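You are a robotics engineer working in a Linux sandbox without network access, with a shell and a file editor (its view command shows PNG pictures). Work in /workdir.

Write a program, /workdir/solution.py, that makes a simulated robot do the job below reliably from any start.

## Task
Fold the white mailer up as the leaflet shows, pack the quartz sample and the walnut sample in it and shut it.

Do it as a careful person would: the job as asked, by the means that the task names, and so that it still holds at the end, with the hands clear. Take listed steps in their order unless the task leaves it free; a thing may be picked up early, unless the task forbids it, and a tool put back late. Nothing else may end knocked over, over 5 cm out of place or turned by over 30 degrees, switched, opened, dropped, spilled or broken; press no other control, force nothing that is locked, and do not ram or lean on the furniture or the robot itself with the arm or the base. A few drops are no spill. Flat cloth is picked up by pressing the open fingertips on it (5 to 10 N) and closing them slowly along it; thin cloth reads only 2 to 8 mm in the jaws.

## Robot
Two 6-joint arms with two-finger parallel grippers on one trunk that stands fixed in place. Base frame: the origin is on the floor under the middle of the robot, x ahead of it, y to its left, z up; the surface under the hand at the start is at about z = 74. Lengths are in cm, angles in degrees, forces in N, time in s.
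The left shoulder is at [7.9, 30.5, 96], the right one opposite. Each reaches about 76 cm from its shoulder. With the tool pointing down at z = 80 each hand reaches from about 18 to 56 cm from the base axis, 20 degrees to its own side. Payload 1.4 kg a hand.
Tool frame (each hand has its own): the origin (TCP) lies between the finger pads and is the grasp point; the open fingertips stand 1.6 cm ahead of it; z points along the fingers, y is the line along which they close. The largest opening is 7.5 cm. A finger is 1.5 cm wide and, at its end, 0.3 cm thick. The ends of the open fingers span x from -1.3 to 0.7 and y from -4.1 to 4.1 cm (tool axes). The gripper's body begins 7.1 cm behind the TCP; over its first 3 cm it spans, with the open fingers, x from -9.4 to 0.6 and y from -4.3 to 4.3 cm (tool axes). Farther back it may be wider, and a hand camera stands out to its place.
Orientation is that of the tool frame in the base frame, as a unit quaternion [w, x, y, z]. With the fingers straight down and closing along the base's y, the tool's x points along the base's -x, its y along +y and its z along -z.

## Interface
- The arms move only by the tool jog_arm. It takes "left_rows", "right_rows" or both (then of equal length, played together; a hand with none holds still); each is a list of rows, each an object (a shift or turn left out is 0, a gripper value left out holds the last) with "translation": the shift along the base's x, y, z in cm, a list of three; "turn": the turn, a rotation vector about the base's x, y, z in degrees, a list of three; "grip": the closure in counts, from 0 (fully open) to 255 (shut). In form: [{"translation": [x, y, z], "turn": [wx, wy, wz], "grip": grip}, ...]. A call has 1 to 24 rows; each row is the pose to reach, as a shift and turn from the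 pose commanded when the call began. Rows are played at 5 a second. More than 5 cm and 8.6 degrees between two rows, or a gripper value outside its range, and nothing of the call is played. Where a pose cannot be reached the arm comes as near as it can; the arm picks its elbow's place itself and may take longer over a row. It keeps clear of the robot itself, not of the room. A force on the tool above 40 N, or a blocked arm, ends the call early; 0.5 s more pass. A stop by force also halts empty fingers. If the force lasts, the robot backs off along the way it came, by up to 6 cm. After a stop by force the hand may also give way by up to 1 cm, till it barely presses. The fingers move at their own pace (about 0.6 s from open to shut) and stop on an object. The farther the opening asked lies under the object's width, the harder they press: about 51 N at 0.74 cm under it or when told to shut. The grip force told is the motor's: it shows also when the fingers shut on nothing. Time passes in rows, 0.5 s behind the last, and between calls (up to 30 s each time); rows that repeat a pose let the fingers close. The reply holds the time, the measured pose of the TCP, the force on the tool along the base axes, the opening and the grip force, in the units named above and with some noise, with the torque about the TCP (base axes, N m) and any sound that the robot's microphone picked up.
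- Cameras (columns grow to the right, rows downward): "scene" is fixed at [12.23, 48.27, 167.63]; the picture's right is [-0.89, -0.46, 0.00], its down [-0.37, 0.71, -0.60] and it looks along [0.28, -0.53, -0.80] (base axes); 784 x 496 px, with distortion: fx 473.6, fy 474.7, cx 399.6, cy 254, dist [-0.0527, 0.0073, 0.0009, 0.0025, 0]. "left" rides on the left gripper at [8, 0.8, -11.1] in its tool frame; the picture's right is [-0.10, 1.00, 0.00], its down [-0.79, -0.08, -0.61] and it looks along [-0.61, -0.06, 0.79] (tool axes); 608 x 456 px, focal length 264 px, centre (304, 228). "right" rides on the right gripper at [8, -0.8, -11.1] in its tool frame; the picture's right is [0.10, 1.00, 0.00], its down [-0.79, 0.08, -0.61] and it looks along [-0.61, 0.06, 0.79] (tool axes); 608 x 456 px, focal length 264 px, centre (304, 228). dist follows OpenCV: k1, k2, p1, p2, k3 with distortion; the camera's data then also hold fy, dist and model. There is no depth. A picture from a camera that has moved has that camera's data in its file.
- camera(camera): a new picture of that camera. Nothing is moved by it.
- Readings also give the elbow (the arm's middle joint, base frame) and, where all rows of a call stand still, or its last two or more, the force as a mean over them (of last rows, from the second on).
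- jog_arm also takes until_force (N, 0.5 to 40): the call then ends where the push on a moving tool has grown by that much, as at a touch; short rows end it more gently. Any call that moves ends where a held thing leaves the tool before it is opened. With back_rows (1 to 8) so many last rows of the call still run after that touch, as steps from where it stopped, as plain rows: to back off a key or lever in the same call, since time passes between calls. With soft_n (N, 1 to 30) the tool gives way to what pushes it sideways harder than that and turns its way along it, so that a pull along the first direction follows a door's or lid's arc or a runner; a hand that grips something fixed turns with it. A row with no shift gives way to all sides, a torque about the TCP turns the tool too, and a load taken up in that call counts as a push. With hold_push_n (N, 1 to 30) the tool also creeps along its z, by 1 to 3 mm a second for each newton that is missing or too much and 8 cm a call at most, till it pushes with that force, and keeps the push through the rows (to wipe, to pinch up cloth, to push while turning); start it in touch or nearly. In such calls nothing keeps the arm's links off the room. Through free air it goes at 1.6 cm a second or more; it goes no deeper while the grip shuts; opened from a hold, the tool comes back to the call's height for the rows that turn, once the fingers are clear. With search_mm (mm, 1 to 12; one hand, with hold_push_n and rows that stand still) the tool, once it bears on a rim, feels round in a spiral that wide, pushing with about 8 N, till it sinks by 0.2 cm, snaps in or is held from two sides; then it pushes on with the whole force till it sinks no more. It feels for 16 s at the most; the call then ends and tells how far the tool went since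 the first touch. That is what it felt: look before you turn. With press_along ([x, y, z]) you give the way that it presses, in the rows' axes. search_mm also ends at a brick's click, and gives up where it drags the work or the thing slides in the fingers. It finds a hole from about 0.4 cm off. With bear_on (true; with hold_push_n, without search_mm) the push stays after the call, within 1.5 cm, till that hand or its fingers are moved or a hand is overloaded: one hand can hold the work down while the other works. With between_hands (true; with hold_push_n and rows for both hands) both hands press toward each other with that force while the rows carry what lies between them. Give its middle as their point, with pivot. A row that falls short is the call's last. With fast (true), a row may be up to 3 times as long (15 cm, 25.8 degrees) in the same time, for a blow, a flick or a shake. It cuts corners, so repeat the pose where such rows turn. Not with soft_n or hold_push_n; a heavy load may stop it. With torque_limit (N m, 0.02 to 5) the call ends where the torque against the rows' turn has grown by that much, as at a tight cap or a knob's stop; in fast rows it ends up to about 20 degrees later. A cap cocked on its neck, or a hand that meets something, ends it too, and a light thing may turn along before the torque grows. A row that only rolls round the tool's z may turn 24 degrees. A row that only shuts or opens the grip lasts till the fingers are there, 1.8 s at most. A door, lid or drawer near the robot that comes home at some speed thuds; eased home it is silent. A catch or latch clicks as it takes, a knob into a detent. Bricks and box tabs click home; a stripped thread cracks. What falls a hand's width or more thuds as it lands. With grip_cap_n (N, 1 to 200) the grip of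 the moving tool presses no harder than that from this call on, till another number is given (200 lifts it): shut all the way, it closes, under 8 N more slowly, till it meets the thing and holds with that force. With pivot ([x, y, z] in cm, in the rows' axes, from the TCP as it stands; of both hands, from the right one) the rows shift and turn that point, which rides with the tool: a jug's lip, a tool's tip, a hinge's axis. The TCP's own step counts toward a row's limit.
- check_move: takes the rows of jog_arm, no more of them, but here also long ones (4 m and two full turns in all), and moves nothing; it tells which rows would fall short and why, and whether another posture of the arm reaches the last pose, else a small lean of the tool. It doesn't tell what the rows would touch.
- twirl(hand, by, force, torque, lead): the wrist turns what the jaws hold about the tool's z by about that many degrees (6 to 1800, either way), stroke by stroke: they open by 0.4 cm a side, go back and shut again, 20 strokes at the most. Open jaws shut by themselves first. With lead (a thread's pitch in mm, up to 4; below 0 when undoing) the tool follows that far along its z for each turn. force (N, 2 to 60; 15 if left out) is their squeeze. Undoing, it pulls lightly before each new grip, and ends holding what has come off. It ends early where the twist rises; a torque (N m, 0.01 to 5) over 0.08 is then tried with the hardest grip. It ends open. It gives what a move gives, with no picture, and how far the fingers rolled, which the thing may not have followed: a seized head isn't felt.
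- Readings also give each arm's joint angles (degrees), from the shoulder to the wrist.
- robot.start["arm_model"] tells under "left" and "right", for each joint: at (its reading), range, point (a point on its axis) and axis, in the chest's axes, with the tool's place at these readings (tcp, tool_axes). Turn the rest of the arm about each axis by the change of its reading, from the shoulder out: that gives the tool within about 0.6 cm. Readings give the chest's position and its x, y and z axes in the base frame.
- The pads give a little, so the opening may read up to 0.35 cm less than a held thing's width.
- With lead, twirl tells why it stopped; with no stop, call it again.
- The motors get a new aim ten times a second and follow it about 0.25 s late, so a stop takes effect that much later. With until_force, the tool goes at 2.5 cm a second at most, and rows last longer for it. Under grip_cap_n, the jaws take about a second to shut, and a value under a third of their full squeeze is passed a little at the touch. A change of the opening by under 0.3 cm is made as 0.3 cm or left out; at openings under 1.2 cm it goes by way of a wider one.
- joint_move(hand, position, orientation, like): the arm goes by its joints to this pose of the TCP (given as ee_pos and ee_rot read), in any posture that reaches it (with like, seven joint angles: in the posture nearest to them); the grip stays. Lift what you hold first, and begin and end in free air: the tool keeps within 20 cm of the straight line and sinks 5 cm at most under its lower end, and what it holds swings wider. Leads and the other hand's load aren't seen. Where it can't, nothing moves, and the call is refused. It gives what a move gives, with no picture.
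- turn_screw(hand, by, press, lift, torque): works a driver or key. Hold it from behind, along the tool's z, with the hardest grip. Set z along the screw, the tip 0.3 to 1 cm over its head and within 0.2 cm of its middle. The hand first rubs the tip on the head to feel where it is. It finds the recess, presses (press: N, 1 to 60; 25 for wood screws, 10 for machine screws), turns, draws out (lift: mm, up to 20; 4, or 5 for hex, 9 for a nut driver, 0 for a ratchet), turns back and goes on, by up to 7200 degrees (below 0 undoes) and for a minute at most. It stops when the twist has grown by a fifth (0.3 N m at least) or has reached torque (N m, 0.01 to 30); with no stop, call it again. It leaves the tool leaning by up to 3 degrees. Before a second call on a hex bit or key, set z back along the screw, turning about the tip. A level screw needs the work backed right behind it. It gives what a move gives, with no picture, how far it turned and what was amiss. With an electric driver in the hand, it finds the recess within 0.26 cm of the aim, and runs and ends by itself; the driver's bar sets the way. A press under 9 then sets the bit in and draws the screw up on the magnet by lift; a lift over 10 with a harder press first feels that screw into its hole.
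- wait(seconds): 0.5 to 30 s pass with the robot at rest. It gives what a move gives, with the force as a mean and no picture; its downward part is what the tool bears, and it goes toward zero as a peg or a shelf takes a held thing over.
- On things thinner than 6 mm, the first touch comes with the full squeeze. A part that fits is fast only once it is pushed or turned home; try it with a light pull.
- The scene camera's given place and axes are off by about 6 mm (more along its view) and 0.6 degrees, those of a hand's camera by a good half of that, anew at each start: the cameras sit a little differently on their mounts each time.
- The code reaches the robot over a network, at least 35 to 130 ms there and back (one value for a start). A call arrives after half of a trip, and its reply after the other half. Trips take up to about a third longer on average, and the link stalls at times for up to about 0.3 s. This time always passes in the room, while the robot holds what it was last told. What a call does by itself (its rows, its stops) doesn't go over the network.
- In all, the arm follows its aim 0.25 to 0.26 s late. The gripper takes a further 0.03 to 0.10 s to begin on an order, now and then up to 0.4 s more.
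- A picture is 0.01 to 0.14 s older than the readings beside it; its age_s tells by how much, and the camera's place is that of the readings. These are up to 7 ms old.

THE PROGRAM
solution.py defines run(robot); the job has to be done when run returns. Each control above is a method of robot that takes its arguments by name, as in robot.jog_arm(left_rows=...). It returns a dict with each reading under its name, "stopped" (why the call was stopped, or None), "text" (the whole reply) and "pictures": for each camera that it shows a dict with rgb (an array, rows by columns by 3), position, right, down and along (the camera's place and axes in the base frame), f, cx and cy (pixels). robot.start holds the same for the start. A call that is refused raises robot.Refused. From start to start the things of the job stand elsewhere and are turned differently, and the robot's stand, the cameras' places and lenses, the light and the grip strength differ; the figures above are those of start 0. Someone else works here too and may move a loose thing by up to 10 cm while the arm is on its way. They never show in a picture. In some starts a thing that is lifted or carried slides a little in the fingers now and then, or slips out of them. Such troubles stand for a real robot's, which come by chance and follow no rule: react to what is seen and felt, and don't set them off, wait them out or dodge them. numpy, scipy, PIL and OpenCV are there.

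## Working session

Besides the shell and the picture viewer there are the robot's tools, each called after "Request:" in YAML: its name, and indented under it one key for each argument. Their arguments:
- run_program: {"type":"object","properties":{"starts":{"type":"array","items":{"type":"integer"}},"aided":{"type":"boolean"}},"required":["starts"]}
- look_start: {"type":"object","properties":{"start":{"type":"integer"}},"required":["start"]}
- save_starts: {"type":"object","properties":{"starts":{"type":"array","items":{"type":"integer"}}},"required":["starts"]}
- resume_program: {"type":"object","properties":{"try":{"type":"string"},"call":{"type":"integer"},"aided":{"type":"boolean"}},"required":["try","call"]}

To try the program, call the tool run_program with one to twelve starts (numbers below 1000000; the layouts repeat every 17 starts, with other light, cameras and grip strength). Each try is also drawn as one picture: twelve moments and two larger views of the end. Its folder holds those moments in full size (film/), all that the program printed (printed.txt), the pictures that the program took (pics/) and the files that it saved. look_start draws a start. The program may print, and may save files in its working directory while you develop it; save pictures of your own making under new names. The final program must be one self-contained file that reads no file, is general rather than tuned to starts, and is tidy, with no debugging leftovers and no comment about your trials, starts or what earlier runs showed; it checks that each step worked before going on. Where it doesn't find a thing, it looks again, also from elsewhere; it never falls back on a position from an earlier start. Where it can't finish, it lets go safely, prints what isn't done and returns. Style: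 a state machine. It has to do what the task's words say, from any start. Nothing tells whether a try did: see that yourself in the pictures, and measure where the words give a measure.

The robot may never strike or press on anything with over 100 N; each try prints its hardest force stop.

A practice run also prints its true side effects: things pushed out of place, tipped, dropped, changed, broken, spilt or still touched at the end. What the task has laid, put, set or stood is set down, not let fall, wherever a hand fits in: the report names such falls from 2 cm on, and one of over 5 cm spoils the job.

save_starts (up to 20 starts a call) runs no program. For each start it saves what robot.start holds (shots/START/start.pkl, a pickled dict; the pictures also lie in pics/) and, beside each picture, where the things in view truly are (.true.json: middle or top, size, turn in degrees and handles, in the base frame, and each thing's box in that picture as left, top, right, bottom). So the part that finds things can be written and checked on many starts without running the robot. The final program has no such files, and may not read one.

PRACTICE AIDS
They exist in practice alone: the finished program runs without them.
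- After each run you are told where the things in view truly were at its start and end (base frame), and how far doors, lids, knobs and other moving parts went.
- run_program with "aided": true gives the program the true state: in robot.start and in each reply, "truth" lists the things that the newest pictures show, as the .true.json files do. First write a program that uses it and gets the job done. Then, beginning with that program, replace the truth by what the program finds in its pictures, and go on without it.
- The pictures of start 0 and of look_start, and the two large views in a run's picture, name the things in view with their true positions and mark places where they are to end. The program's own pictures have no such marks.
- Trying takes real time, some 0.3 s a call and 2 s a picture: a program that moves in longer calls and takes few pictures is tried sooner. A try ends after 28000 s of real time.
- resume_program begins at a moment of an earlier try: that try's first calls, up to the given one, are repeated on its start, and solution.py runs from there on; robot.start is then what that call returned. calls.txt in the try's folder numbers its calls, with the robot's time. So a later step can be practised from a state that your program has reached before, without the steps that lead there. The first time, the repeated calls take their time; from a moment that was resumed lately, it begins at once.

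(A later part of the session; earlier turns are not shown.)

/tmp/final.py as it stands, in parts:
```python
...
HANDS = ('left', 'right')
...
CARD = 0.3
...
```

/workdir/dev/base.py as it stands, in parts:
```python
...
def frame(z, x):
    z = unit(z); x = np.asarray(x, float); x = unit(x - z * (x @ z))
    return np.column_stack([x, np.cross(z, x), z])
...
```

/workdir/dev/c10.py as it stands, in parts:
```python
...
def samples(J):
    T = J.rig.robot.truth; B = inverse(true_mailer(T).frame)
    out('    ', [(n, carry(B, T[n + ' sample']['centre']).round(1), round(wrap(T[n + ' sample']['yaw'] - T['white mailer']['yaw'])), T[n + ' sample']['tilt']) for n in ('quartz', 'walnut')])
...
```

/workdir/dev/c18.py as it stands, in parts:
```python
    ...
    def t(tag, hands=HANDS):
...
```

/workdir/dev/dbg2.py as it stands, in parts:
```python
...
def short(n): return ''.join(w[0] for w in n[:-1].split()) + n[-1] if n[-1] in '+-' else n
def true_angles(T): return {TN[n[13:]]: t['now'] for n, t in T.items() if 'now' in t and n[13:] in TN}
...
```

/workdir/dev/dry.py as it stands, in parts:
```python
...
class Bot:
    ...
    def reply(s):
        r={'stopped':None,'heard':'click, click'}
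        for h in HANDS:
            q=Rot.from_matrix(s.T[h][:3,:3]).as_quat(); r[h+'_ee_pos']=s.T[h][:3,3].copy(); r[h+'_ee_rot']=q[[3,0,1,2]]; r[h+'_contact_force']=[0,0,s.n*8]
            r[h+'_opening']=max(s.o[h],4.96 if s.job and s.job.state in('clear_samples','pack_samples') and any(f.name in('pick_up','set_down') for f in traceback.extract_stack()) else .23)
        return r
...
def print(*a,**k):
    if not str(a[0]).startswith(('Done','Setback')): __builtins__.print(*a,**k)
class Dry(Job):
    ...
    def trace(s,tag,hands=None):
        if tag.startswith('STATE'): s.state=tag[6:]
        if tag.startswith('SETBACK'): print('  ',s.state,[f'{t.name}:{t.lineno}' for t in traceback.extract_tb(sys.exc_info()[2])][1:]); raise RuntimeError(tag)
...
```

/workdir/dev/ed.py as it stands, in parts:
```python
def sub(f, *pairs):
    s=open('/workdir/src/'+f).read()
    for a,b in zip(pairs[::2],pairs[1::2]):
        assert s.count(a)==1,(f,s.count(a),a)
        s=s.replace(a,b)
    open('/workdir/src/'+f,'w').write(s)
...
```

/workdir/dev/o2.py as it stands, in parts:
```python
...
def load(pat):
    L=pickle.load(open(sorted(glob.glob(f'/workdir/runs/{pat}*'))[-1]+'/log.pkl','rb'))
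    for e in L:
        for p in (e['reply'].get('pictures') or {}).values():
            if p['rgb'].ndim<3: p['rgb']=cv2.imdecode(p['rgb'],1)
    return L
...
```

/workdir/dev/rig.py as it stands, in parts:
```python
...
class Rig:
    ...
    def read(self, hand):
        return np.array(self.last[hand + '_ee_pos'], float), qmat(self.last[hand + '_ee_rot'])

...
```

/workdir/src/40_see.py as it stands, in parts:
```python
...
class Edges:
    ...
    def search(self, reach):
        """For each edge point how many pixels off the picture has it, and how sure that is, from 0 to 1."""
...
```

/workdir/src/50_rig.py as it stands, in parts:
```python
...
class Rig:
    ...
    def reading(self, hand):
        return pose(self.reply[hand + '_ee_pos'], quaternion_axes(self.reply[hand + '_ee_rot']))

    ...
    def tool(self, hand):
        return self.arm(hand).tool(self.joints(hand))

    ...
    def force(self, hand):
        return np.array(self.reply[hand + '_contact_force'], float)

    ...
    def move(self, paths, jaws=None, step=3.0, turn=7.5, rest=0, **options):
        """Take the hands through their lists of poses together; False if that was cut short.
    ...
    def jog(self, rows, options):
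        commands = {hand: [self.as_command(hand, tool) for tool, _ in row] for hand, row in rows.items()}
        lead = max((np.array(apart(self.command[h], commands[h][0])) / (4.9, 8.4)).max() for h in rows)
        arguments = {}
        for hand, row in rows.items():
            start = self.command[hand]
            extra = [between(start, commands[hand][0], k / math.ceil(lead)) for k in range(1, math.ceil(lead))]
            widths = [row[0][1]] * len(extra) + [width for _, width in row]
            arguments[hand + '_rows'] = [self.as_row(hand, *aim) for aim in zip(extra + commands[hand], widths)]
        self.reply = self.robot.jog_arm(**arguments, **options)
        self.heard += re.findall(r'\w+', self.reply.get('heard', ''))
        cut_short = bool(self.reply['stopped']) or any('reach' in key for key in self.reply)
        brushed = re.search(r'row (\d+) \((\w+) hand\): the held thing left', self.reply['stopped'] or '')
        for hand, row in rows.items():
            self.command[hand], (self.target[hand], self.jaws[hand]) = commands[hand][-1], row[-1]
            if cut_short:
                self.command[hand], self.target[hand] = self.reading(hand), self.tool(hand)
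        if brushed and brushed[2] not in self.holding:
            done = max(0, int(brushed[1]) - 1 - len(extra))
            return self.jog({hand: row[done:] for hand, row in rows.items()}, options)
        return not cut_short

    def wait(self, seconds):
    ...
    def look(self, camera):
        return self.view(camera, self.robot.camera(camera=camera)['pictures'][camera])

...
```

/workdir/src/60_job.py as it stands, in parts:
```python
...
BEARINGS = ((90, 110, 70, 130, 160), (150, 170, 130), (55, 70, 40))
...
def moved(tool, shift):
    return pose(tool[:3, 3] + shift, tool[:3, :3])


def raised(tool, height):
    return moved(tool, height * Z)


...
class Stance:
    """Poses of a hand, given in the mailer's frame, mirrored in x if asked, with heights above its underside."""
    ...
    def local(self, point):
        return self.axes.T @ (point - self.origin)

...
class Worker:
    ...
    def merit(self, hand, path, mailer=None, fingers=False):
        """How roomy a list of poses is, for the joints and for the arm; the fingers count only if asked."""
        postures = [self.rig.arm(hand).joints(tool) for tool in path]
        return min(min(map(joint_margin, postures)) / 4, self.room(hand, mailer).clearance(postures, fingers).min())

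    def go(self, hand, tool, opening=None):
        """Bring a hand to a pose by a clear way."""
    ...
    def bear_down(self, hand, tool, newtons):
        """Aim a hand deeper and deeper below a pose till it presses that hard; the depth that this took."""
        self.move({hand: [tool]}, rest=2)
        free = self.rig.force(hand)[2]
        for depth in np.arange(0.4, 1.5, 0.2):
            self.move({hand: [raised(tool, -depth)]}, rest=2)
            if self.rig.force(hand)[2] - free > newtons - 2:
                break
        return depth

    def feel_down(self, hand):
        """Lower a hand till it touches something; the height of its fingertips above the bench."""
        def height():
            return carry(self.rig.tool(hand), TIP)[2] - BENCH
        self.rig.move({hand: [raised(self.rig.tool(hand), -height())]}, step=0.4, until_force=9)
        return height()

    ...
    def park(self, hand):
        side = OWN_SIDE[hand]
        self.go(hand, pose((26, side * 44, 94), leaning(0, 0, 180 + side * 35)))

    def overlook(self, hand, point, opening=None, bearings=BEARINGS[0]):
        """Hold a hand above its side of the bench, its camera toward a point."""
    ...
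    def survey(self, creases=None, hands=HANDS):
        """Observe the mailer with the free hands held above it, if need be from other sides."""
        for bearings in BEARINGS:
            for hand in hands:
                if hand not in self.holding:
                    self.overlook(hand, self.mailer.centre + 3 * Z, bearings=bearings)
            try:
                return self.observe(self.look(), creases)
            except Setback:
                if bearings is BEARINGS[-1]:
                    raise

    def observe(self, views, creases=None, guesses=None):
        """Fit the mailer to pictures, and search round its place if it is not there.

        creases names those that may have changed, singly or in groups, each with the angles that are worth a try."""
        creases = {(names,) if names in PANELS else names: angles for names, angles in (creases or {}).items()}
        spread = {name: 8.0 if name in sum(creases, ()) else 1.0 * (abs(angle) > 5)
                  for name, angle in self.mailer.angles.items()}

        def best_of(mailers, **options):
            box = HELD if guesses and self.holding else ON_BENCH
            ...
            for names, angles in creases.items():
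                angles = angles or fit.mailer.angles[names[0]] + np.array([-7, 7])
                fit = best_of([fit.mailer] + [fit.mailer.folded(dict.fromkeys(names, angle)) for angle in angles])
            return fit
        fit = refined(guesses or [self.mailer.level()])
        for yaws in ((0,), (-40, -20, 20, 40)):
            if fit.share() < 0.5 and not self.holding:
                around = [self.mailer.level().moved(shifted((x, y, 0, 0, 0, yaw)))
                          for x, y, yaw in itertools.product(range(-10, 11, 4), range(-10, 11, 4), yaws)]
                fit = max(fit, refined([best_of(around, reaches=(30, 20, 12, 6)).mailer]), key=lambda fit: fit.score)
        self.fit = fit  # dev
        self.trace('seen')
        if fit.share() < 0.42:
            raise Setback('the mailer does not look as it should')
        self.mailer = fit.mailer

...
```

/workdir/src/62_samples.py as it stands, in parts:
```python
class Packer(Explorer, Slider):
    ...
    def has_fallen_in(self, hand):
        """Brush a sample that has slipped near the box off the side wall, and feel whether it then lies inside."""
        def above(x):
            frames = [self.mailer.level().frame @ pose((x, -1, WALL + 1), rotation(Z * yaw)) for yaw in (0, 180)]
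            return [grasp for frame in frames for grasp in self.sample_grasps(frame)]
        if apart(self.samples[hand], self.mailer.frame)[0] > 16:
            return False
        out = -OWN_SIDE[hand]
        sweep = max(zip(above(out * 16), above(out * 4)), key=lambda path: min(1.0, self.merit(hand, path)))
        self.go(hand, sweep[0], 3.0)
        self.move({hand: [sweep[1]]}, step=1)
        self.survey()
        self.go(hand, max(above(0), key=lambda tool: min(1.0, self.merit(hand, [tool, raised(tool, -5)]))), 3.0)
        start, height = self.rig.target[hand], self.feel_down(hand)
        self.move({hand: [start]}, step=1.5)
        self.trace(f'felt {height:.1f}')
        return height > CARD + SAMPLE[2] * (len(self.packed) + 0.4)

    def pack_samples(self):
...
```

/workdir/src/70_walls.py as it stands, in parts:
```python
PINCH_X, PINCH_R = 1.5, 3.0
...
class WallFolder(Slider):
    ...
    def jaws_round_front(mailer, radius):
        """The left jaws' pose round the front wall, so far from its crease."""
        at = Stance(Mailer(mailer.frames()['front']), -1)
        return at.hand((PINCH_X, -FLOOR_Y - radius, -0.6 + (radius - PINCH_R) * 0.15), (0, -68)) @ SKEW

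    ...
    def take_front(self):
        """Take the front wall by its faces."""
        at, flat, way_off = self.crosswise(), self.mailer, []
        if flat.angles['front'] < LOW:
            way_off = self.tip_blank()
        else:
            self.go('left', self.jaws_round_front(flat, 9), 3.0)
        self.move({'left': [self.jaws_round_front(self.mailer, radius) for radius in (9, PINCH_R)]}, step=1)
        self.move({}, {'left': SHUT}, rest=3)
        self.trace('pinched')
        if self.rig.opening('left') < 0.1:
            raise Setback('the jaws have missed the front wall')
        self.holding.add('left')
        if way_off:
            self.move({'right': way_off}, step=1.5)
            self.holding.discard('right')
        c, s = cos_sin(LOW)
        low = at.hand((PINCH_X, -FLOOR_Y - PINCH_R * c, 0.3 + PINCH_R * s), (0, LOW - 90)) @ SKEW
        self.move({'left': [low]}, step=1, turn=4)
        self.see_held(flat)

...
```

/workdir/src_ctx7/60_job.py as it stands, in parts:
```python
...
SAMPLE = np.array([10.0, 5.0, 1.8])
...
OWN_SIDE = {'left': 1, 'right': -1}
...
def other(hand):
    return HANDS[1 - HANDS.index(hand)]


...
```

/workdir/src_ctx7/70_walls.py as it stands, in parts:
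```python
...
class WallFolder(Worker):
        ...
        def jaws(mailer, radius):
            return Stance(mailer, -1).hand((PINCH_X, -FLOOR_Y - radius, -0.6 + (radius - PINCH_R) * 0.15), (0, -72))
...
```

```bash
cd /workdir; for d in runs/057* runs/062* runs/063*; do echo "== $d"; grep '^\*    \(taken\|down\|felt\)\|FAULT\|^\* q' $d/out.txt | cut -c1-130; done; ls runs/063_start29 runs/063_start29/film
```

```text
== runs/057_start21
* q[49.0, 4.4] in[-1.8 -0.3 1] t0 w[47.3, 2.3] in[0.9 -0.4 2.8] t0
* q[43.8, 6.8] in[-1.8 -0.3 1] t0 w[41.1, 7.0] in[0.9 -0.5 2.8] t0
== runs/062_start17
* q[41.2, 4.1] in[-1.2 -0.7 1] t0 w[40.5, 2.6] in[0.4 -0.3 2.8] t0
* q[39.2, 6.9] in[-1.2 -0.5 1] t0 w[37.6, 6.7] in[0.4 -0.3 2.8] t0
== runs/062_start25
* q[43.5, 3.7] in[-1 -0.2 1] t0 w[42.2, 2.5] in[0.8 -0.5 2.8] t0
* q[38.7, 6.7] in[-1.1 -0.3 1] t0 w[37.0, 6.9] in[0.6 -0.5 2.8] t0
== runs/062_start30
* q[43.0, 4.2] in[-1.3 -0.8 1] t0 w[42.1, 2.3] in[0.8 -0.4 2.8] t0
* q[39.3, 7.2] in[-1.3 -0.9 1] t0 w[37.3, 6.8] in[0.7 -0.5 2.8] t0
== runs/062_start36
* q[41.7, 4.0] in[-1.2 -0.4 1] t0 w[40.4, 2.4] in[0.9 -0.5 2.8] t0
* q[39.4, 7.0] in[-1.2 -0.4 1] t0 w[37.4, 7.1] in[0.8 -0.5 2.8] t0
== runs/063_start18
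*    taken q[37.3, 20.9] in[-28.6 3.8 0.8] t0 w[33.5, -48.5] in[37 -18.9 0.8] t0
*    down q[45.4, 49.9] in[-54.3 19.6 0.8] t0 w[33.5, -48.5] in[37 -18.9 0.8] t0
*    taken q[45.5, 49.6] in[-38.6 35.9 0.8] t0 w[33.5, -48.5] in[31.3 -34 0.8] t0
* FAULT ('pack', 'left', 17)
*    down q[29.6, 10.8] in[-17.8 -0.5 0.8] t0 w[33.5, -48.5] in[31.3 -34 0.8] t0
*    taken q[29.5, 10.6] in[-17.7 -0.8 0.8] t0 w[33.5, -48.5] in[31.3 -34 0.8] t0
*    down q[40.5, -2.5] in[1.2 -0.7 1.1] t1 w[33.5, -48.5] in[38.5 -28.5 0.8] t0
*    taken q[39.9, 2.4] in[1.1 -0.7 1] t0 w[33.7, -48.3] in[45.3 24.9 0.8] t0
*    down q[39.9, 2.4] in[1.1 -0.7 1] t0 w[40.2, 2.7] in[0.7 -0.6 2.8] t0
* q[39.9, 2.5] in[1 -0.7 1] t0 w[40.2, 2.7] in[0.7 -0.6 2.8] t0
* q[37.3, 6.6] in[0.7 -0.5 1] t0 w[37.7, 6.7] in[0.3 -0.6 2.8] t0
== runs/063_start20
*    taken q[47.7, 28.7] in[-10.8 -28.7 0.8] t0 w[44.5, -50.4] in[10.1 47.7 0.8] t0
*    down q[50.0, 50.2] in[-17.9 -49.1 0.8] t0 w[44.5, -50.4] in[10.1 47.7 0.8] t0
*    taken q[50.0, 50.0] in[-35.2 40.4 0.8] t0 w[44.5, -50.4] in[39.3 -27.1 0.8] t0
* FAULT ('pack', 'left', 11.5)
*    down q[32.8, 6.9] in[-13.3 -0 4.1] t47 w[44.5, -50.4] in[38.1 -27.9 0.8] t0
*    taken q[33.0, 9.1] in[-15.7 0.4 0.8] t0 w[44.5, -50.4] in[38.7 -26.2 0.8] t0
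*    down q[41.8, -4.9] in[0.8 -0.5 1.1] t1 w[44.5, -50.4] in[38.4 -26.4 0.8] t0
*    taken q[39.8, 2.2] in[0.9 -0.5 1] t0 w[50.1, -44.0] in[31.6 35.6 0.8] t0
*    down q[39.8, 2.2] in[0.9 -0.5 1] t0 w[40.2, 2.4] in[0.5 -0.3 2.8] t0
* q[39.8, 2.2] in[0.9 -0.5 1] t0 w[40.2, 2.4] in[0.5 -0.3 2.8] t0
* q[36.4, 6.7] in[0.8 -0.4 1] t0 w[36.8, 6.6] in[0.4 -0.3 2.8] t0
== runs/063_start22
*    taken q[62.3, 23.8] in[-21.8 31.6 0.8] t0 w[54.1, -29.7] in[26.5 7.3 0.8] t0
*    taken q[62.3, 23.7] in[-21.7 31.6 0.8] t0 w[54.1, -29.7] in[26.5 7.3 0.8] t0
*    down q[49.3, 50.2] in[-50.9 27.4 0.8] t0 w[54.1, -29.7] in[26.5 7.3 0.8] t0
*    taken q[49.3, 50.3] in[-51 27.4 0.8] t0 w[54.6, -29.7] in[26.7 7.7 0.8] t0
*    down q[49.3, 50.3] in[-51 27.4 0.8] t0 w[32.4, -49.7] in[38.9 -19.6 1] t3
*    taken q[49.3, 50.0] in[-36.4 39 0.8] t0 w[32.4, -49.7] in[31.7 -35.7 0.8] t0
* FAULT ('pack', 'left', 8)
*    down q[36.0, 2.0] in[-6.3 -0.8 4.5] t48 w[32.4, -49.7] in[31.6 -36.1 0.8] t0
== runs/063_start23
*    taken q[36.6, 18.5] in[-18.3 -15.3 0.8] t0 w[50.0, -51.8] in[35 32.4 0.8] t0
*    down q[50.5, 49.7] in[-52.2 -19.5 0.8] t0 w[50.0, -51.8] in[35 32.4 0.8] t0
*    taken q[50.4, 49.8] in[-35.8 39.9 0.8] t0 w[50.0, -51.8] in[44 -23 0.8] t0
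*    down q[39.9, -2.6] in[-1 -0.6 1.1] t1 w[50.0, -51.8] in[44 -23 0.8] t0
*    taken q[40.9, 4.0] in[-0.9 -0.6 1] t0 w[50.0, -51.8] in[38.1 40.3 0.8] t0
* FAULT ('pack', 'right', 10)
*    down q[40.9, 4.0] in[-0.9 -0.6 1] t0 w[32.5, -8.1] in[13.8 -0 4.8] t90
*    taken q[41.5, 4.0] in[-0.8 -0.3 1] t0 w[31.6, -8.7] in[15.3 -0.6 0.8] t0
*    down q[42.1, 2.7] in[-0.8 -0.5 1] t0 w[41.8, 4.3] in[-2.1 -1.5 3.2] t1
* q[41.8, 2.7] in[-0.8 -0.4 1] t0 w[41.6, 4.3] in[-2.1 -1.4 2.8] t0
* q[38.7, 6.6] in[-0.8 -0.4 1] t0 w[40.0, 7.4] in[-2.1 -1.2 2.8] t0
== runs/063_start24
*    taken q[38.4, 25.5] in[13.6 -28.5 0.8] t0 w[49.9, -42.0] in[-18.2 32.1 0.8] t0
* FAULT ('aside', 'left', 0.4)
*    down q[43.2, 35.4] in[12.1 -39.4 0.8] t0 w[49.9, -42.0] in[-18.2 32.1 0.8] t0
*    taken q[40.9, 27.3] in[11.8 -31 0.8] t0 w[49.9, -42.0] in[-18.2 32.1 0.8] t0
*    down q[49.8, 49.8] in[10.2 -55.1 0.8] t0 w[49.9, -42.0] in[-18.2 32.1 0.8] t0
*    taken q[49.8, 49.8] in[10.2 -55.1 0.8] t0 w[49.9, -42.0] in[-18.2 32.1 0.8] t0
*    down q[49.8, 49.8] in[10.2 -55.1 0.8] t0 w[32.6, -50.1] in[-4.3 45.2 0.8] t0
== runs/063_start26
*    taken q[51.6, 32.4] in[-25.9 15.4 0.8] t0 w[49.1, -35.9] in[37.4 -10.3 0.8] t0
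*    down q[37.7, 50.0] in[-47.2 8.3 0.9] t2 w[49.1, -35.9] in[37.4 -10.3 0.8] t0
*    taken q[37.7, 50.0] in[-47.2 8.3 0.8] t0 w[53.7, -32.8] in[36.1 -4.9 0.8] t1
*    taken q[37.7, 50.0] in[-47.2 8.3 0.8] t0 w[53.4, -32.8] in[36 -5.2 0.8] t0
*    down q[37.7, 50.0] in[-47.2 8.3 0.8] t0 w[37.4, -50.1] in[46.8 -26.2 0.8] t0
*    taken q[37.7, 50.2] in[-45.8 28 0.8] t0 w[37.4, -50.1] in[34.1 -32.6 0.8] t0
*    down q[42.0, -2.4] in[-1.2 -0.2 1.1] t1 w[37.4, -50.1] in[34.1 -32.6 0.8] t0
*    taken q[43.5, 3.7] in[-1 -0.3 1] t0 w[37.5, -50.1] in[45.5 27.3 0.8] t0
* FAULT ('pack', 'right', 7)
*    down q[43.5, 3.7] in[-1 -0.3 1] t0 w[41.6, 1.3] in[2 -0.4 2.8] t180
*    felt 4.4 q[43.5, 3.7] in[-1 -0.3 1] t0 w[41.7, 1.4] in[1.9 -0.3 2.8] t180
* q[43.5, 3.7] in[-1 -0.3 1] t0 w[41.7, 1.4] in[1.9 -0.3 2.8] t180
* q[43.5, 3.7] in[-1 -0.3 1] t0 w[41.7, 1.4] in[1.9 -0.3 2.8] t180
* q[39.0, 7.1] in[-1.1 -0.2 1] t0 w[36.1, 7.1] in[1.8 -0.2 2.8] t180
== runs/063_start28
*    taken q[33.2, 37.1] in[0.2 -39.6 0.8] t0 w[42.3, -41.6] in[0.7 39.6 0.8] t0
*    down q[46.5, 49.7] in[-14.6 -50.5 0.8] t1 w[42.3, -41.6] in[0.7 39.6 0.8] t0
*    taken q[46.5, 49.7] in[-14.6 -50.5 0.8] t0 w[42.5, -41.9] in[0.6 39.9 0.8] t0
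* FAULT ('aside', 'right', 0.5)
*    down q[46.5, 49.7] in[-14.6 -50.5 0.8] t0 w[36.2, -46.0] in[7.3 43.2 0.8] t0
*    taken q[46.5, 49.7] in[-14.6 -50.5 0.8] t0 w[42.5, -41.9] in[0.6 39.9 0.8] t0
*    down q[46.5, 49.7] in[-14.6 -50.5 0.8] t0 w[29.6, -50.1] in[14.4 46.5 0.8] t0
*    taken q[46.5, 49.5] in[-38.4 35.8 0.8] t0 w[29.6, -50.1] in[31 -37.6 0.8] t0
*    down q[40.3, -2.5] in[-0.6 -0.4 1] t0 w[29.6, -50.1] in[31 -37.6 0.8] t0
*    taken q[40.7, 3.4] in[-0.7 -0.4 1] t0 w[29.6, -50.3] in[49.3 22.2 0.8] t0
* FAULT ('pack', 'right', 14)
*    down q[40.8, 3.5] in[-0.7 -0.4 1] t0 w[31.0, -8.9] in[15.1 -0.8 0.8] t0
*    felt 2.4 q[40.8, 3.5] in[-0.6 -0.3 1] t0 w[31.0, -8.9] in[15.2 -0.7 0.8] t0
*    taken q[40.8, 3.5] in[-0.6 -0.3 1] t0 w[31.1, -8.9] in[15.1 -0.6 0.8] t0
*    down q[41.3, 2.4] in[-0.8 -0.5 1] t0 w[41.0, 3.6] in[-1.7 -1.3 2.9] t0
* q[41.3, 2.4] in[-0.8 -0.5 1] t0 w[41.0, 3.6] in[-1.7 -1.3 2.8] t0
* q[38.7, 7.2] in[-0.9 -0.3 1] t0 w[39.7, 7.9] in[-1.9 -1 2.8] t0
== runs/063_start29
*    taken q[57.9, 34.6] in[-19.3 35.2 0.8] t0 w[37.7, -33.0] in[27.3 -17.8 0.8] t0
*    down q[49.7, 49.9] in[-36.6 36.3 0.8] t0 w[37.7, -33.0] in[27.3 -17.8 0.8] t0
*    taken q[49.7, 49.9] in[-36.6 36.3 0.8] t0 w[37.9, -32.8] in[27.3 -17.5 0.8] t0
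*    down q[49.7, 49.9] in[-36.6 36.3 0.8] t0 w[32.5, -50.0] in[39 -31.2 0.8] t0
*    taken q[49.6, 49.4] in[-35.9 39 0.8] t0 w[32.5, -50.0] in[31.9 -35.7 0.8] t0
* FAULT ('pack', 'left', 4)
*    down q[37.4, 0.5] in[-4.9 -0.7 4] t40 w[32.5, -50.0] in[31.9 -35.7 0.8] t0
*    felt 2.1 q[38.1, -0.5] in[-3.7 -0.8 1] t0 w[32.5, -50.0] in[31.9 -35.7 0.8] t0
*    taken q[42.2, 6.3] in[-3.7 -1 1] t0 w[32.5, -49.8] in[46 26.8 0.8] t0
*    down q[42.2, 6.3] in[-3.7 -1 1] t0 w[40.4, 3.1] in[-0.1 -0.3 3] t0
* q[42.2, 6.3] in[-3.7 -1 1] t0 w[40.3, 3.2] in[-0.1 -0.5 2.8] t0
runs/063_start29:
calls.txt
film
film.png
log.pkl
out.txt
pics
printed.txt
solution.py
state0.txt
state163.txt
state183.txt
state198.txt
state219.txt
state230.txt
state251.txt
state327.txt
state414.txt
state448.txt
state471.txt
state518.txt
state579.txt
state625.txt
state644.txt
state657.txt
state675.txt
state68.txt
state703.txt
state721.txt
state86.txt

runs/063_start29/film:
00_0s.png
01_157s.png
02_395s.png
03_597s.png
04_885s.png
05_1039s.png
06_1168s.png
07_1308s.png
08_1402s.png
09_1468s.png
10_1518s.png
11_1555s.png
```

```bash
cd /workdir; grep -n "^\[5[3-6][0-9] " runs/063_start28/out.txt | cut -c1-220; sed -n 545,556p runs/063_start28/calls.txt | cut -c1-200; cat runs/063_start28/printed.txt; cat src/45_room.py; sed -n 1,108p src/20_arm.py | grep -n "def balls" -A22
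```

```text
194:[536 t=1171] seen: [37.1, -0.3, 74.1] y-90.0 t0 w-=91
196:[540 t=1176] seen: [37.1, -0.3, 74.1] y-90.0 t0 w-=91
197:[550 t=1208] held: [38.0, 0.8, 74.2] y-82.0 t0 w+=60 lid=8 w-=91? | l s[-0.5 -0.2 -0.5] F[-1 8 16] o0.29 | r s[-2.6 1.9 -0.5] F[2 -13 3] o0.0
200:[560 t=1226] seen: [36.8, -0.2, 74.1] y-89.0 t0 w+=33 lid=3 w-=89
202:[564 t=1231] seen: [36.8, -0.2, 74.1] y-89.0 t0 w+=33 lid=3 w-=89
545 1183.9 s jog_arm
546 1189.0 s jog_arm
547 1190.8 s jog_arm
548 1195.9 s jog_arm
549 1200.9 s jog_arm
550 1207.5 s wait
551 1210.8 s jog_arm
552 1211.8 s jog_arm
553 1213.2 s jog_arm
554 1214.6 s jog_arm
555 1218.3 s jog_arm
556 1223.6 s jog_arm
Setback while trying to move the samples aside: a sample's way is blocked.
Setback while trying to pack the samples: a sample has slipped from the jaws.
Done: the mailer is folded, packed and shut.
# ------------------------------------------------------------------ keeping clear

def slab_distance(points, frame, outline, thickness):
    """About how far points are from a convex slab that lies round the x-y plane of its frame."""
    local = carry(inverse(frame), points)
    normals, bounds = half_planes(outline)
    beside = (local @ normals.T - bounds).max(-1)
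    return np.hypot(np.maximum(beside, 0), np.maximum(np.abs(local[..., 2]) - thickness / 2, 0))


class Room:
    """What one arm has to keep clear of: bench, robot, mailer, samples and whatever else stands about."""

    def __init__(self, arm, opening, other_arm, mailer, samples, clutter):
        self.arm, self.opening, self.other_arm, self.clutter = arm, opening, other_arm, clutter
        self.slabs = [(frame, SAMPLE_OUTLINE, SAMPLE[2]) for frame in samples]
        if mailer:
            self.slabs += [(frame, PANELS[name].outline, CARD) for name, frame in mailer.frames().items()]

    def clearance(self, postures, fingers=True):
        """For each set of joint angles the least gap round the arm, with or without its fingers."""
        balls = np.array([self.arm.balls(joints, self.opening) for joints in postures])
        deck = np.linalg.norm(np.maximum(np.maximum(ROBOT_DECK[0] - balls, balls - ROBOT_DECK[1]), 0), axis=-1)
        squares = (balls ** 2).sum(-1)[..., None] + (self.other_arm ** 2).sum(-1) - 2 * balls @ self.other_arm.T
        arm = (np.sqrt(np.maximum(squares, 0)) - BALL_RADIUS).min(-1)
        gaps = [balls[..., 2] - BENCH, deck - 1, arm - 2, map_value(self.clutter, balls)]
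        gaps += [slab_distance(balls, *slab) for slab in self.slabs]
        return (np.min(gaps, 0) - BALL_RADIUS)[:, fingers | (BALL_SIDE == 0)].min(1)

    def passes(self, a, b, ends, gap):
        """Whether the straight way between two postures is clear; less will do close to the whole way's ends."""
        postures = np.linspace(a, b, int(joint_span(a, b) / 2) + 2)
        needed = np.min([np.minimum(gap, own - 0.3 + np.abs(postures - end).max(1) / 12) for end, own in ends], 0)
        return bool((self.clearance(postures) >= needed).all())

    def way(self, start, goal, gap):
        """Postures that lead from start to goal clear of everything, or None."""
        ends = list(zip((start, goal), self.clearance([start, goal])))
        if self.passes(start, goal, ends, gap):
            return [start, goal]
        random = np.random.default_rng(0)
        trees = ([[start]], [[goal]])
        for attempt in range(400):
            tree, other = trees[attempt % 2], trees[1 - attempt % 2]
            branch = tree[random.integers(len(tree))]
            tool = self.arm.tool(branch[-1])
            tool[:3, 3] += (Z * random.uniform(0, 1) - tool[:3, 2] * random.uniform(0, 1)) * random.uniform(3, 14)
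            stray = random.normal(size=6) * (5, 5, 3, 12, 12, 20) * min(1.0, attempt / 40)
            posture = self.arm.joints(shifted_in_place(tool, stray))
            if joint_margin(posture) < 4 or not self.passes(branch[-1], posture, ends, gap):
                continue
            tree.append(branch + [posture])
            for rest in sorted(other, key=lambda b: joint_span(posture, b[-1]))[:3]:
                if self.passes(posture, rest[-1], ends, gap):
                    way = tree[-1] + rest[::-1]
                    return self.shortened(way[::-1] if attempt % 2 else way, ends, gap)
        return None

    def shortened(self, way, ends, gap):
        for k in range(len(way) - 2, 0, -1):
            if self.passes(way[k - 1], way[k + 1], ends, gap):
                del way[k]
        return way


def joint_span(a, b):
    return float((np.abs(a - b) * (1.5, 1.5, 1.3, 1, 0.8, 0.5)).max())


def shifted_in_place(tool, six):
    return pose(tool[:3, 3] + six[:3], rotation(six[3:]) @ tool[:3, :3])


102:    def balls(self, joints, opening):
103-        """The middles of the arm's balls."""
104-        frames = np.array(self.frames(joints))[BALL_LINK]
105-        local = BALL_MIDDLE + np.outer(BALL_SIDE, Y) * opening / 2
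106-        return np.einsum('nij,nj->ni', frames[:, :3, :3], local) + frames[:, :3, 3]
107-
108-
```

```bash
cd /workdir; sed -n 183,212p runs/063_start28/out.txt | cut -c1-220; cat > /tmp/a.py <<'E'
exec(open('dev/o2.py').read())
L=load('063_start28')
for e in L:
    if (541<=e['n']<=553 or 565<=e['n']<=577) and e['kind'] in('jog_arm','wait'):
        r=e['reply']; T={t['name']:t for t in r.get('truth') or []}
        print(e['n'],list(e['rows']), r['left_ee_pos'], r['left_contact_force'], r['right_ee_pos'], r['right_contact_force'], r['right_joint angles'], {short(k):round(v) for k,v in true_angles(T).items() if k in('lid','wing+','back')}, T.get('white mailer',{}).get('yaw'))
E
python /tmp/a.py
```

```text
[498 t=1094 w93.4] *fold_wings: [41.4, 1.5, 74.1] y-117.0 t0 
SAVE 498
* q[41.3, 2.4] in[-0.8 -0.5 1] t0 w[41.0, 3.6] in[-1.7 -1.3 2.8] t0
      seen [41.5 1.6 74.2] y-117.2 t0 fe+=83 be+=83 fe-=84 (0.74 of 348)
[502 t=1099] seen: [41.4, 1.5, 74.1] y-117.0 t0 
      seen [37.4 0.2 74.2] y-89.7 t0 fe+=82 be+=83 fe-=84 (0.71 of 335)
[512 t=1116] seen: [37.3, 0.1, 74.1] y-90.0 t0 
      seen [37.3 0.2 74.2] y-89.9 t0 fe+=82 be+=83 fe-=83 (0.69 of 267)
[516 t=1122] seen: [37.3, 0.1, 74.1] y-90.0 t0 
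[526 t=1153] held: [37.3, -0.2, 74.1] y-90.0 t0 lid=-4 w-=154 | l s[0.4 0.2 0] F[-2 2 -0] o0.0 | r s[0.1 0.2 -0.6] F[-1 -4 8] o0.26
      seen [37.2 -0.3 74.2] y-90.1 t0 fe+=82 be+=83 fe-=84 w-=91 (0.73 of 353)
[536 t=1171] seen: [37.1, -0.3, 74.1] y-90.0 t0 w-=91
      seen [37.1 -0.3 74.2] y-89.9 t0 fe+=82 be+=82 fe-=84 w-=92 (0.68 of 344)
[540 t=1176] seen: [37.1, -0.3, 74.1] y-90.0 t0 w-=91
[550 t=1208] held: [38.0, 0.8, 74.2] y-82.0 t0 w+=60 lid=8 w-=91? | l s[-0.5 -0.2 -0.5] F[-1 8 16] o0.29 | r s[-2.6 1.9 -0.5] F[2 -13 3] o0.0
   ! 551  {'the left forearm leant on something, up to 5 N': ''}
      seen [36.8 -0.1 74.2] y-89.6 t0 lid=2 fe+=82 be+=83 w+=33 fe-=84 w-=90 (0.75 of 351)
[560 t=1226] seen: [36.8, -0.2, 74.1] y-89.0 t0 w+=33 lid=3 w-=89
      seen [36.7 -0.2 74.2] y-89.2 t0 lid=2 fe+=82 be+=83 w+=33 fe-=83 w-=89 (0.70 of 354)
[564 t=1231] seen: [36.8, -0.2, 74.1] y-89.0 t0 w+=33 lid=3 w-=89
[574 t=1263] held: [36.6, -0.3, 74.1] y-89.0 t0 w+=157 lid=-2 w-=89? | l s[0.1 0.2 -0.5] F[-2 6 18] o0.26 | r s[0 -0.2 -0.4] F[-1 -1 1] o0.0
      seen [36.6 -0.3 74.2] y-88.6 t0 fe+=82 be+=83 w+=93 fe-=83 w-=89 (0.74 of 390)
[584 t=1282] seen: [36.5, -0.4, 74.1] y-89.0 t0 w+=92 w-=89
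[584 t=1282 w111.1] *lower_lid: [36.5, -0.4, 74.1] y-89.0 t0 w+=92 w-=89
SAVE 584
      seen [36.5 -0.4 74.2] y-88.4 t0 fe+=81 be+=82 w+=93 fe-=83 w-=89 (0.72 of 375)
[588 t=1290] seen: [36.5, -0.4, 74.1] y-89.0 t0 w+=92 w-=89
      seen [36.7 3 74.2] y-128.1 t0 fe+=82 be+=83 w+=93 fe-=83 w-=89 (0.82 of 455)
[598 t=1304] seen: [36.7, 2.9, 74.1] y-128.0 t0 w+=92 w-=89
      seen [36.7 2.9 74.2] y-128.1 t0 fe+=83 be+=83 w+=92 fe-=83 w-=89 (0.80 of 408)
541 ['left_rows'] [31.33, 4.38, 79.3] [-0.7, 0.8, 1.8] [37.59, -11.39, 99.96] [-1.7, -1.1, 0.0] [29.8, 17.0, 0.0, 79.4, 74.1, 75.4, -61.1] {'back': 89, 'lid': -1} -90.0
542 ['left_rows'] [31.45, 4.3, 79.34] [-1.2, 3.2, 2.1] [37.59, -11.39, 99.96] [-2.2, -0.5, -1.0] [29.8, 17.0, 0.0, 79.4, 74.1, 75.4, -61.1] {'back': 89, 'lid': -1} -90.0
543 ['left_rows'] [31.27, 4.21, 79.33] [2.6, -0.3, -0.1] [37.6, -11.39, 99.96] [-1.1, -0.3, -1.0] [29.7, 17.0, 0.0, 79.4, 74.1, 75.4, -61.1] {'back': 89, 'lid': -1} -90.0
544 ['left_rows'] [31.24, 4.23, 79.28] [1.2, 3.2, 9.3] [37.6, -11.39, 99.96] [-1.4, -1.3, 0.0] [29.7, 17.0, 0.0, 79.4, 74.1, 75.4, -61.1] {'back': 89, 'lid': -1} -90.0
545 ['left_rows'] [31.23, 4.24, 79.23] [-0.2, 5.1, 16.4] [37.6, -11.39, 99.96] [-1.6, -0.4, -0.2] [29.7, 17.0, 0.0, 79.4, 74.1, 75.4, -61.1] {'back': 89, 'lid': -1} -90.0
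546 ['right_rows'] [31.21, 4.23, 79.21] [-0.7, 4.4, 15.9] [45.39, -18.57, 93.57] [-0.8, -0.8, 1.0] [-6.2, 34.3, 0.0, 94.1, 41.1, 22.3, 7.8] {'w+': -1, 'back': 89, 'lid': -1} -89.0
547 ['right_rows'] [31.22, 4.22, 79.21] [-0.3, 4.6, 14.3] [45.64, -13.8, 87.07] [1.3, -0.2, 1.1] [0.4, 39.8, 0.0, 103.7, 12.1, 23.5, 22.4] {'w+': -1, 'back': 89, 'lid': -1} -89.0
548 ['right_rows'] [31.2, 4.21, 79.21] [-1.3, 5.6, 15.9] [39.72, -12.78, 86.78] [4.0, -2.9, -1.8] [2.5, 25.5, 0.0, 136.9, -29.7, 32.5, 46.4] {'w+': 30} -90.0
549 ['right_rows'] [31.73, 4.5, 79.17] [-0.3, 7.4, 15.6] [43.05, -7.62, 87.06] [0.3, -13.2, 2.0] [19.1, 25.5, 0.0, 147.6, -61.3, 72.9, 76.5] {'w+': 60, 'lid': 8} -82.0
550 [] [31.73, 4.52, 79.17] [-0.9, 7.8, 15.8] [43.07, -7.6, 87.06] [1.7, -13.2, 3.3] [19.2, 25.5, 0.0, 147.6, -61.3, 72.9, 76.5] {'w+': 60, 'lid': 8} -82.0
551 ['right_rows'] [31.07, 4.37, 79.19] [-2.2, 6.0, 17.9] [37.84, -14.58, 87.86] [1.6, 0.6, -2.3] [-0.8, 20.0, 0.0, 141.0, -25.0, 30.9, 44.7] {'w+': 33} -89.0
552 ['left_rows'] [31.04, 4.36, 79.29] [1.1, 0.1, 4.5] [37.82, -14.58, 87.86] [1.9, 0.0, -1.4] [-0.8, 20.0, 0.0, 141.0, -24.9, 30.9, 44.7] {'w+': 33} -89.0
553 ['left_rows'] [30.96, 4.32, 79.23] [0.3, 0.4, 0.8] [37.82, -14.58, 87.86] [1.2, -0.2, -2.0] [-0.8, 20.0, 0.0, 141.0, -24.9, 30.9, 44.7] {'w+': 33} -89.0
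565 ['left_rows'] [30.87, 4.46, 79.39] [-1.8, 1.2, 0.9] [37.42, -11.64, 99.98] [-1.2, -1.6, -0.2] [29.5, 16.6, 0.0, 80.0, 74.2, 75.3, -61.1] {'back': 91, 'lid': 3, 'w+': 33} -89.0
566 ['left_rows'] [30.97, 4.4, 79.31] [-1.2, 1.9, -0.3] [37.42, -11.64, 99.98] [-1.0, -0.8, 0.0] [29.5, 16.6, 0.0, 80.0, 74.2, 75.3, -61.1] {'back': 91, 'lid': 2, 'w+': 33} -89.0
567 ['left_rows'] [30.78, 4.28, 79.3] [2.3, -1.4, 0.7] [37.42, -11.64, 99.98] [-0.8, -1.4, 0.3] [29.5, 16.6, 0.0, 80.0, 74.2, 75.3, -61.1] {'back': 91, 'lid': 2, 'w+': 33} -89.0
568 ['left_rows'] [30.76, 4.31, 79.19] [-1.0, 4.2, 12.9] [37.42, -11.64, 99.98] [-0.7, 0.0, -0.9] [29.5, 16.6, 0.0, 80.0, 74.2, 75.3, -61.1] {'back': 91, 'lid': 2, 'w+': 33} -89.0
569 ['left_rows'] [30.76, 4.32, 79.15] [-2.6, 6.0, 17.7] [37.42, -11.64, 99.98] [-0.5, -0.8, -1.7] [29.5, 16.6, 0.0, 80.0, 74.2, 75.3, -61.1] {'back': 91, 'lid': 2, 'w+': 33} -89.0
570 ['right_rows'] [30.78, 4.3, 79.15] [-2.8, 6.4, 18.1] [41.36, -21.04, 96.57] [2.2, -0.2, 0.6] [-10.5, 27.7, 0.0, 96.7, 57.1, 22.2, -4.7] {'back': 91, 'lid': 2, 'w+': 33} -89.0
571 ['right_rows'] [30.78, 4.29, 79.15] [-2.8, 5.2, 17.3] [42.4, -14.57, 86.88] [0.2, -0.6, 1.9] [-0.7, 35.5, 0.0, 111.9, 11.6, 22.9, 18.8] {'w+': 33, 'back': 91} -89.0
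572 ['right_rows'] [30.79, 4.28, 79.15] [-2.7, 6.2, 17.7] [37.4, -11.25, 86.75] [1.9, -1.7, -2.0] [5.8, 22.6, 0.0, 145.1, -39.9, 37.0, 54.3] {'w+': 80} -89.0
573 ['right_rows'] [30.8, 4.26, 79.15] [-1.0, 5.9, 17.9] [39.4, -5.54, 86.97] [-3.0, -1.3, 2.1] [20.9, 25.3, 0.0, 149.8, -61.9, 64.8, 77.1] {'w+': 156, 'lid': -2} -89.0
574 [] [30.79, 4.23, 79.16] [-1.9, 5.7, 17.7] [39.48, -5.52, 86.97] [-1.3, -1.2, 1.3] [20.9, 25.3, 0.0, 149.7, -61.9, 64.8, 77.1] {'w+': 157, 'lid': -2} -89.0
575 ['right_rows'] [30.79, 4.22, 79.16] [-2.6, 5.6, 19.4] [36.66, -14.53, 88.0] [2.5, 0.4, -2.7] [-0.8, 18.2, 0.0, 142.9, -23.9, 30.3, 43.5] {'w+': 92} -89.0
576 ['left_rows'] [30.78, 4.13, 79.28] [2.0, 2.4, 0.9] [36.66, -14.53, 88.0] [1.8, 0.7, -1.7] [-0.8, 18.2, 0.0, 142.9, -23.9, 30.3, 43.5] {'w+': 92} -89.0
577 ['left_rows'] [30.68, 4.04, 79.25] [1.0, 0.6, 0.3] [36.65, -14.53, 88.0] [1.2, 0.5, -0.4] [-0.8, 18.2, 0.0, 142.9, -23.9, 30.3, 43.5] {'w+': 92} -89.0
```

```bash
cd /workdir; cat dev/ed.py; cat > /tmp/e.py <<'E'
exec(open('dev/ed.py').read())
sub('src/50_rig.py', """        cut_short = bool(self.reply['stopped']) or any('reach' in key for key in self.reply)
        brushed = re.search(r'row (\\d+) \\((\\w+) hand\\): the held thing left', self.reply['stopped'] or '')
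        for hand, row in rows.items():
            self.command[hand], (self.target[hand], self.jaws[hand]) = commands[hand][-1], row[-1]
            if cut_short:
                self.command[hand], self.target[hand] = self.reading(hand), self.tool(hand)
        if brushed and brushed[2] not in self.holding:
            done = max(0, int(brushed[1]) - 1 - len(extra))
            return self.jog({hand: row[done:] for hand, row in rows.items()}, options)
        return not cut_short
""", """        stopped = self.reply['stopped'] or ''
        cut_short = bool(stopped) or any('reach' in key for key in self.reply)
        idle = {hand: [(self.target[hand], self.jaws[hand])] for hand in HANDS if hand not in rows}
        for hand, row in rows.items():
            self.command[hand], (self.target[hand], self.jaws[hand]) = commands[hand][-1], row[-1]
        for hand in HANDS:
            if 'now the measured one' in stopped or cut_short and hand in rows:
                self.command[hand], self.target[hand] = self.reading(hand), self.tool(hand)
        brushed = re.search(r'row (\\d+) \\((\\w+) hand\\): the held thing left', stopped)
        if brushed and brushed[2] not in self.holding:
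            done = max(0, int(brushed[1]) - 1 - len(extra))
            return (not idle or self.jog(idle, {})) and self.jog({hand: row[done:] for hand, row in rows.items()}, options)
        return not cut_short
""")
sub('src/60_job.py', """        free = self.rig.force(hand)[2]
        for depth in np.arange(0.4, 1.5, 0.2):
            self.move({hand: [raised(tool, -depth)]}, rest=2)
            if self.rig.force(hand)[2] - free > newtons - 2:
                break
""", """        friction = min(4.0, self.rig.force(hand)[2])
        for depth in np.arange(0.4, 1.5, 0.2):
            if not self.rig.move({hand: [raised(tool, -depth)]}, rest=2) or self.rig.force(hand)[2] - friction > newtons - 2:
                break
""")
sub('src/70_walls.py', """        self.move({'left': [self.jaws_round_front(self.mailer, radius) for radius in (9, PINCH_R)]}, step=1)
""", """        self.rig.move({'left': [self.jaws_round_front(self.mailer, 9)]}, step=1)
        self.move({'left': [self.jaws_round_front(self.mailer, PINCH_R)]}, step=1)
""")
sub('src/62_samples.py', """        out = -OWN_SIDE[hand]
        sweep = max(zip(above(out * 16), above(out * 4)), key=lambda path: min(1.0, self.merit(hand, path)))
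        self.go(hand, sweep[0], 3.0)
        self.move({hand: [sweep[1]]}, step=1)
        self.survey()
        self.go(hand, max(above(0), key=lambda tool: min(1.0, self.merit(hand, [tool, raised(tool, -5)]))), 3.0)
        start, height = self.rig.target[hand], self.feel_down(hand)
        self.move({hand: [start]}, step=1.5)
        self.trace(f'felt {height:.1f}')
        return height > CARD + SAMPLE[2] * (len(self.packed) + 0.4)
""", """        out, slipped_at = -OWN_SIDE[hand], Stance(self.mailer).local(self.samples[hand][:3, 3])[0]
        self.park(other(hand))
        sweep = max(zip(above(out * 16), above(out * 4)), key=lambda path: min(1.0, self.merit(hand, path)))
        self.go(hand, sweep[0], 3.0)
        self.move({hand: [sweep[1]]}, step=1)
        self.survey(hands=[hand])
        self.go(hand, max(above(0), key=lambda tool: min(1.0, self.merit(hand, [tool, raised(tool, -5)]))), 3.0)
        start, height = self.rig.target[hand], self.feel_down(hand)
        inside = height > CARD + SAMPLE[2] * (len(self.packed) + 0.4)
        if inside:
            to_middle = self.mailer.frame[:3, 0] * -np.clip(slipped_at, -3, 3)
            self.rig.move({hand: [moved(self.rig.target[hand], share * to_middle - 0.3 * Z) for share in (0, 1)]}, step=0.5)
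        self.move({hand: [raised(self.rig.tool(hand), 1), start]}, step=1.5)
        self.trace(f'felt {height:.1f}')
        self.survey()
        return inside
""")
sub('src/62_samples.py', '''"""Brush a sample that has slipped near the box off the side wall, and feel whether it then lies inside."""''',
 '''"""Brush a sample that has slipped near the box off the side wall, feel for it inside, and slide it to the middle."""''')
sub('src/60_job.py', """        for bearings in BEARINGS:
            for hand in hands:
                if hand not in self.holding:
                    self.overlook(hand, self.mailer.centre + 3 * Z, bearings=bearings)
            try:
                return self.observe(self.look(), creases)
""", """        for bearings, span in zip(BEARINGS, (10, 14, 30)):
            for hand in hands:
                if hand not in self.holding:
                    self.overlook(hand, self.mailer.centre + 3 * Z, bearings=bearings)
            try:
                return self.observe(self.look(), creases, span=span)
""")
sub('src/60_job.py', "def observe(self, views, creases=None, guesses=None):", "def observe(self, views, creases=None, guesses=None, span=10):")
sub('src/60_job.py', "and search round its place if it is not there.", "and search within span of its place if it is not there.")
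sub('src/60_job.py', """                          for x, y, yaw in itertools.product(range(-10, 11, 4), range(-10, 11, 4), yaws)]""",
"""                          for x, y in itertools.product(range(-span, span + 1, 4), repeat=2) for yaw in yaws]""")
E
python /tmp/e.py; git status 2>/dev/null | head -3; grep -n "def observe" -A34 src/60_job.py | tail -14; sed -n '/^class Fit/,$p' src/40_see.py
```

```text
def sub(f, *pairs):
    s=open('/workdir/src/'+f).read()
    for a,b in zip(pairs[::2],pairs[1::2]):
        assert s.count(a)==1,(f,s.count(a),a)
        s=s.replace(a,b)
    open('/workdir/src/'+f,'w').write(s)
def between(f,a,b):
    s=open('/workdir/src/'+f).read(); i=s.index(a); return s[i:s.index(b,i)] if b else s[i:]
174-            if fit.share() < 0.5 and not self.holding:
175-                around = [self.mailer.level().moved(shifted((x, y, 0, 0, 0, yaw)))
176-                          for x, y, yaw in itertools.product(range(-10, 11, 4), range(-10, 11, 4), yaws)]
177-                fit = max(fit, refined([best_of(around, reaches=(30, 20, 12, 6)).mailer]), key=lambda fit: fit.score)
178-        self.fit = fit  # dev
179-        self.trace('seen')
180-        if fit.share() < 0.42:
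181-            raise Setback('the mailer does not look as it should')
182-        self.mailer = fit.mailer
183-
184-    def confirm(self):
185-        """Make sure, just before touching it, that the mailer is still where it was."""
186-        before = self.mailer
187-        self.observe(self.look())
class Fit:
    """A mailer, and if asked a calibration, moved from a guess till the edges lie on those of the pictures."""

    def __init__(self, views, guess, calibration, box_spread, hinge_spread, reaches=(16, 10, 6, 4, 3, 2), calibrate=False):
        self.views, self.guess, self.errors, self.calibrate = views, guess, calibration.errors, calibrate
        self.calibration = calibration
        parts = [box_spread, [hinge_spread.get(name, 0) for name in HINGES], np.tile(VIEW_SLACK, len(views))]
        parts += [HAND_SPREAD, HAND_SPREAD, SCENE_SPREAD] * calibrate
        self.spread, self.bounds = np.concatenate(parts), np.cumsum([len(part) for part in parts])
        change = np.zeros(len(self.spread))
        for reach in reaches:
            self.apply(change * self.spread)
            rows, offsets, weights = self.measure(reach)
            step = np.zeros(len(change))
            for scale in reach * np.array([1, 0.5, 0.25, 0.17]):
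                weight = weights / (scale ** 2 + (offsets - rows @ step) ** 2) / 4
                step = np.linalg.solve((rows.T * weight) @ rows + np.eye(len(step)), rows.T @ (weight * offsets) - change)
            change += step
        self.apply(change * self.spread)
        edges = [Edges(view, self.mailer) for view in views]
        self.panels = np.concatenate([edge.panel for edge in edges])
        self.sure = np.concatenate([edge.search(2)[1] for edge in edges])
        self.score = self.sure.sum() - 0.3 * len(self.sure) - (change[6:self.bounds[1]] ** 2).sum() / 2

    def share(self):
        """What share of the edges that should show the pictures bear out."""
        return self.sure.sum() / (len(self.sure) + 10)

    def apply(self, change):
        box, hinges, slack, errors = np.split(change, self.bounds[:3])
        self.mailer = Mailer(self.guess.frame @ shifted(box),
                             {name: self.guess.angles[name] + d for name, d in zip(HINGES, hinges)})
        if self.calibrate:
            self.calibration = Calibration(self.errors + errors.reshape(3, -1))
        for view, own in zip(self.views, slack.reshape(-1, 6)):
            view.frame = view.frame_by(self.calibration) @ shifted(own)

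    def measure(self, reach):
        """How each edge point would move with each unknown, how far off it is, and how sure that is."""
        frames = self.mailer.frames()
        hinges = np.array([twist(frames[name][:3, :3] @ PANELS[name].axis, carry(frames[name], PANELS[name].crease))
                           for name in HINGES])
        nudged = [Calibration(self.calibration.errors + 0.01 * error) for error in np.eye(18) if self.calibrate]
        rows, found = [], []
        for k, view in enumerate(self.views):
            edges = Edges(view, self.mailer)
            row = np.zeros((len(edges.panel), len(self.spread)))
            box, creases, slack, errors = np.split(row, self.bounds[:3], axis=1)
            box[:] = edges.response @ np.array(free_twists(self.mailer.frame)).T
            creases[:] = (edges.response @ hinges.T) * CARRIES[edges.panel]
            slack[:, 6 * k:6 * k + 6] = -edges.response @ np.array(free_twists(view.frame)).T
            for index, calibration in enumerate(nudged, 18 * CAMERAS.index(view.camera)):
                motion = view.frame_by(calibration) @ inverse(view.frame_by(self.calibration))
                errors[:, index] = -edges.response @ [*motion[:3, 3], *np.radians(rotation_vector(motion))] / 0.01
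            rows.append(row * self.spread)
            found.append(edges.search(reach))
        return np.vstack(rows), *np.hstack(found)

Traceback (most recent call last):
  File "/tmp/e.py", line 2, in <module>
    sub('src/50_rig.py', """        cut_short = bool(self.reply['stopped']) or any('reach' in key for key in self.reply)
    ~~~^^^^^^^^^^^^^^^^^^^^^^^^^^^^^^^^^^^^^^^^^^^^^^^^^^^^^^^^^^^^^^^^^^^^^^^^^^^^^^^^^^^^^^^^^^^^^^^^^^^^^^^^^^^^^^^^^
  File "<string>", line 2, in sub
FileNotFoundError: [Errno 2] No such file or directory: '/workdir/src/src/50_rig.py'
```

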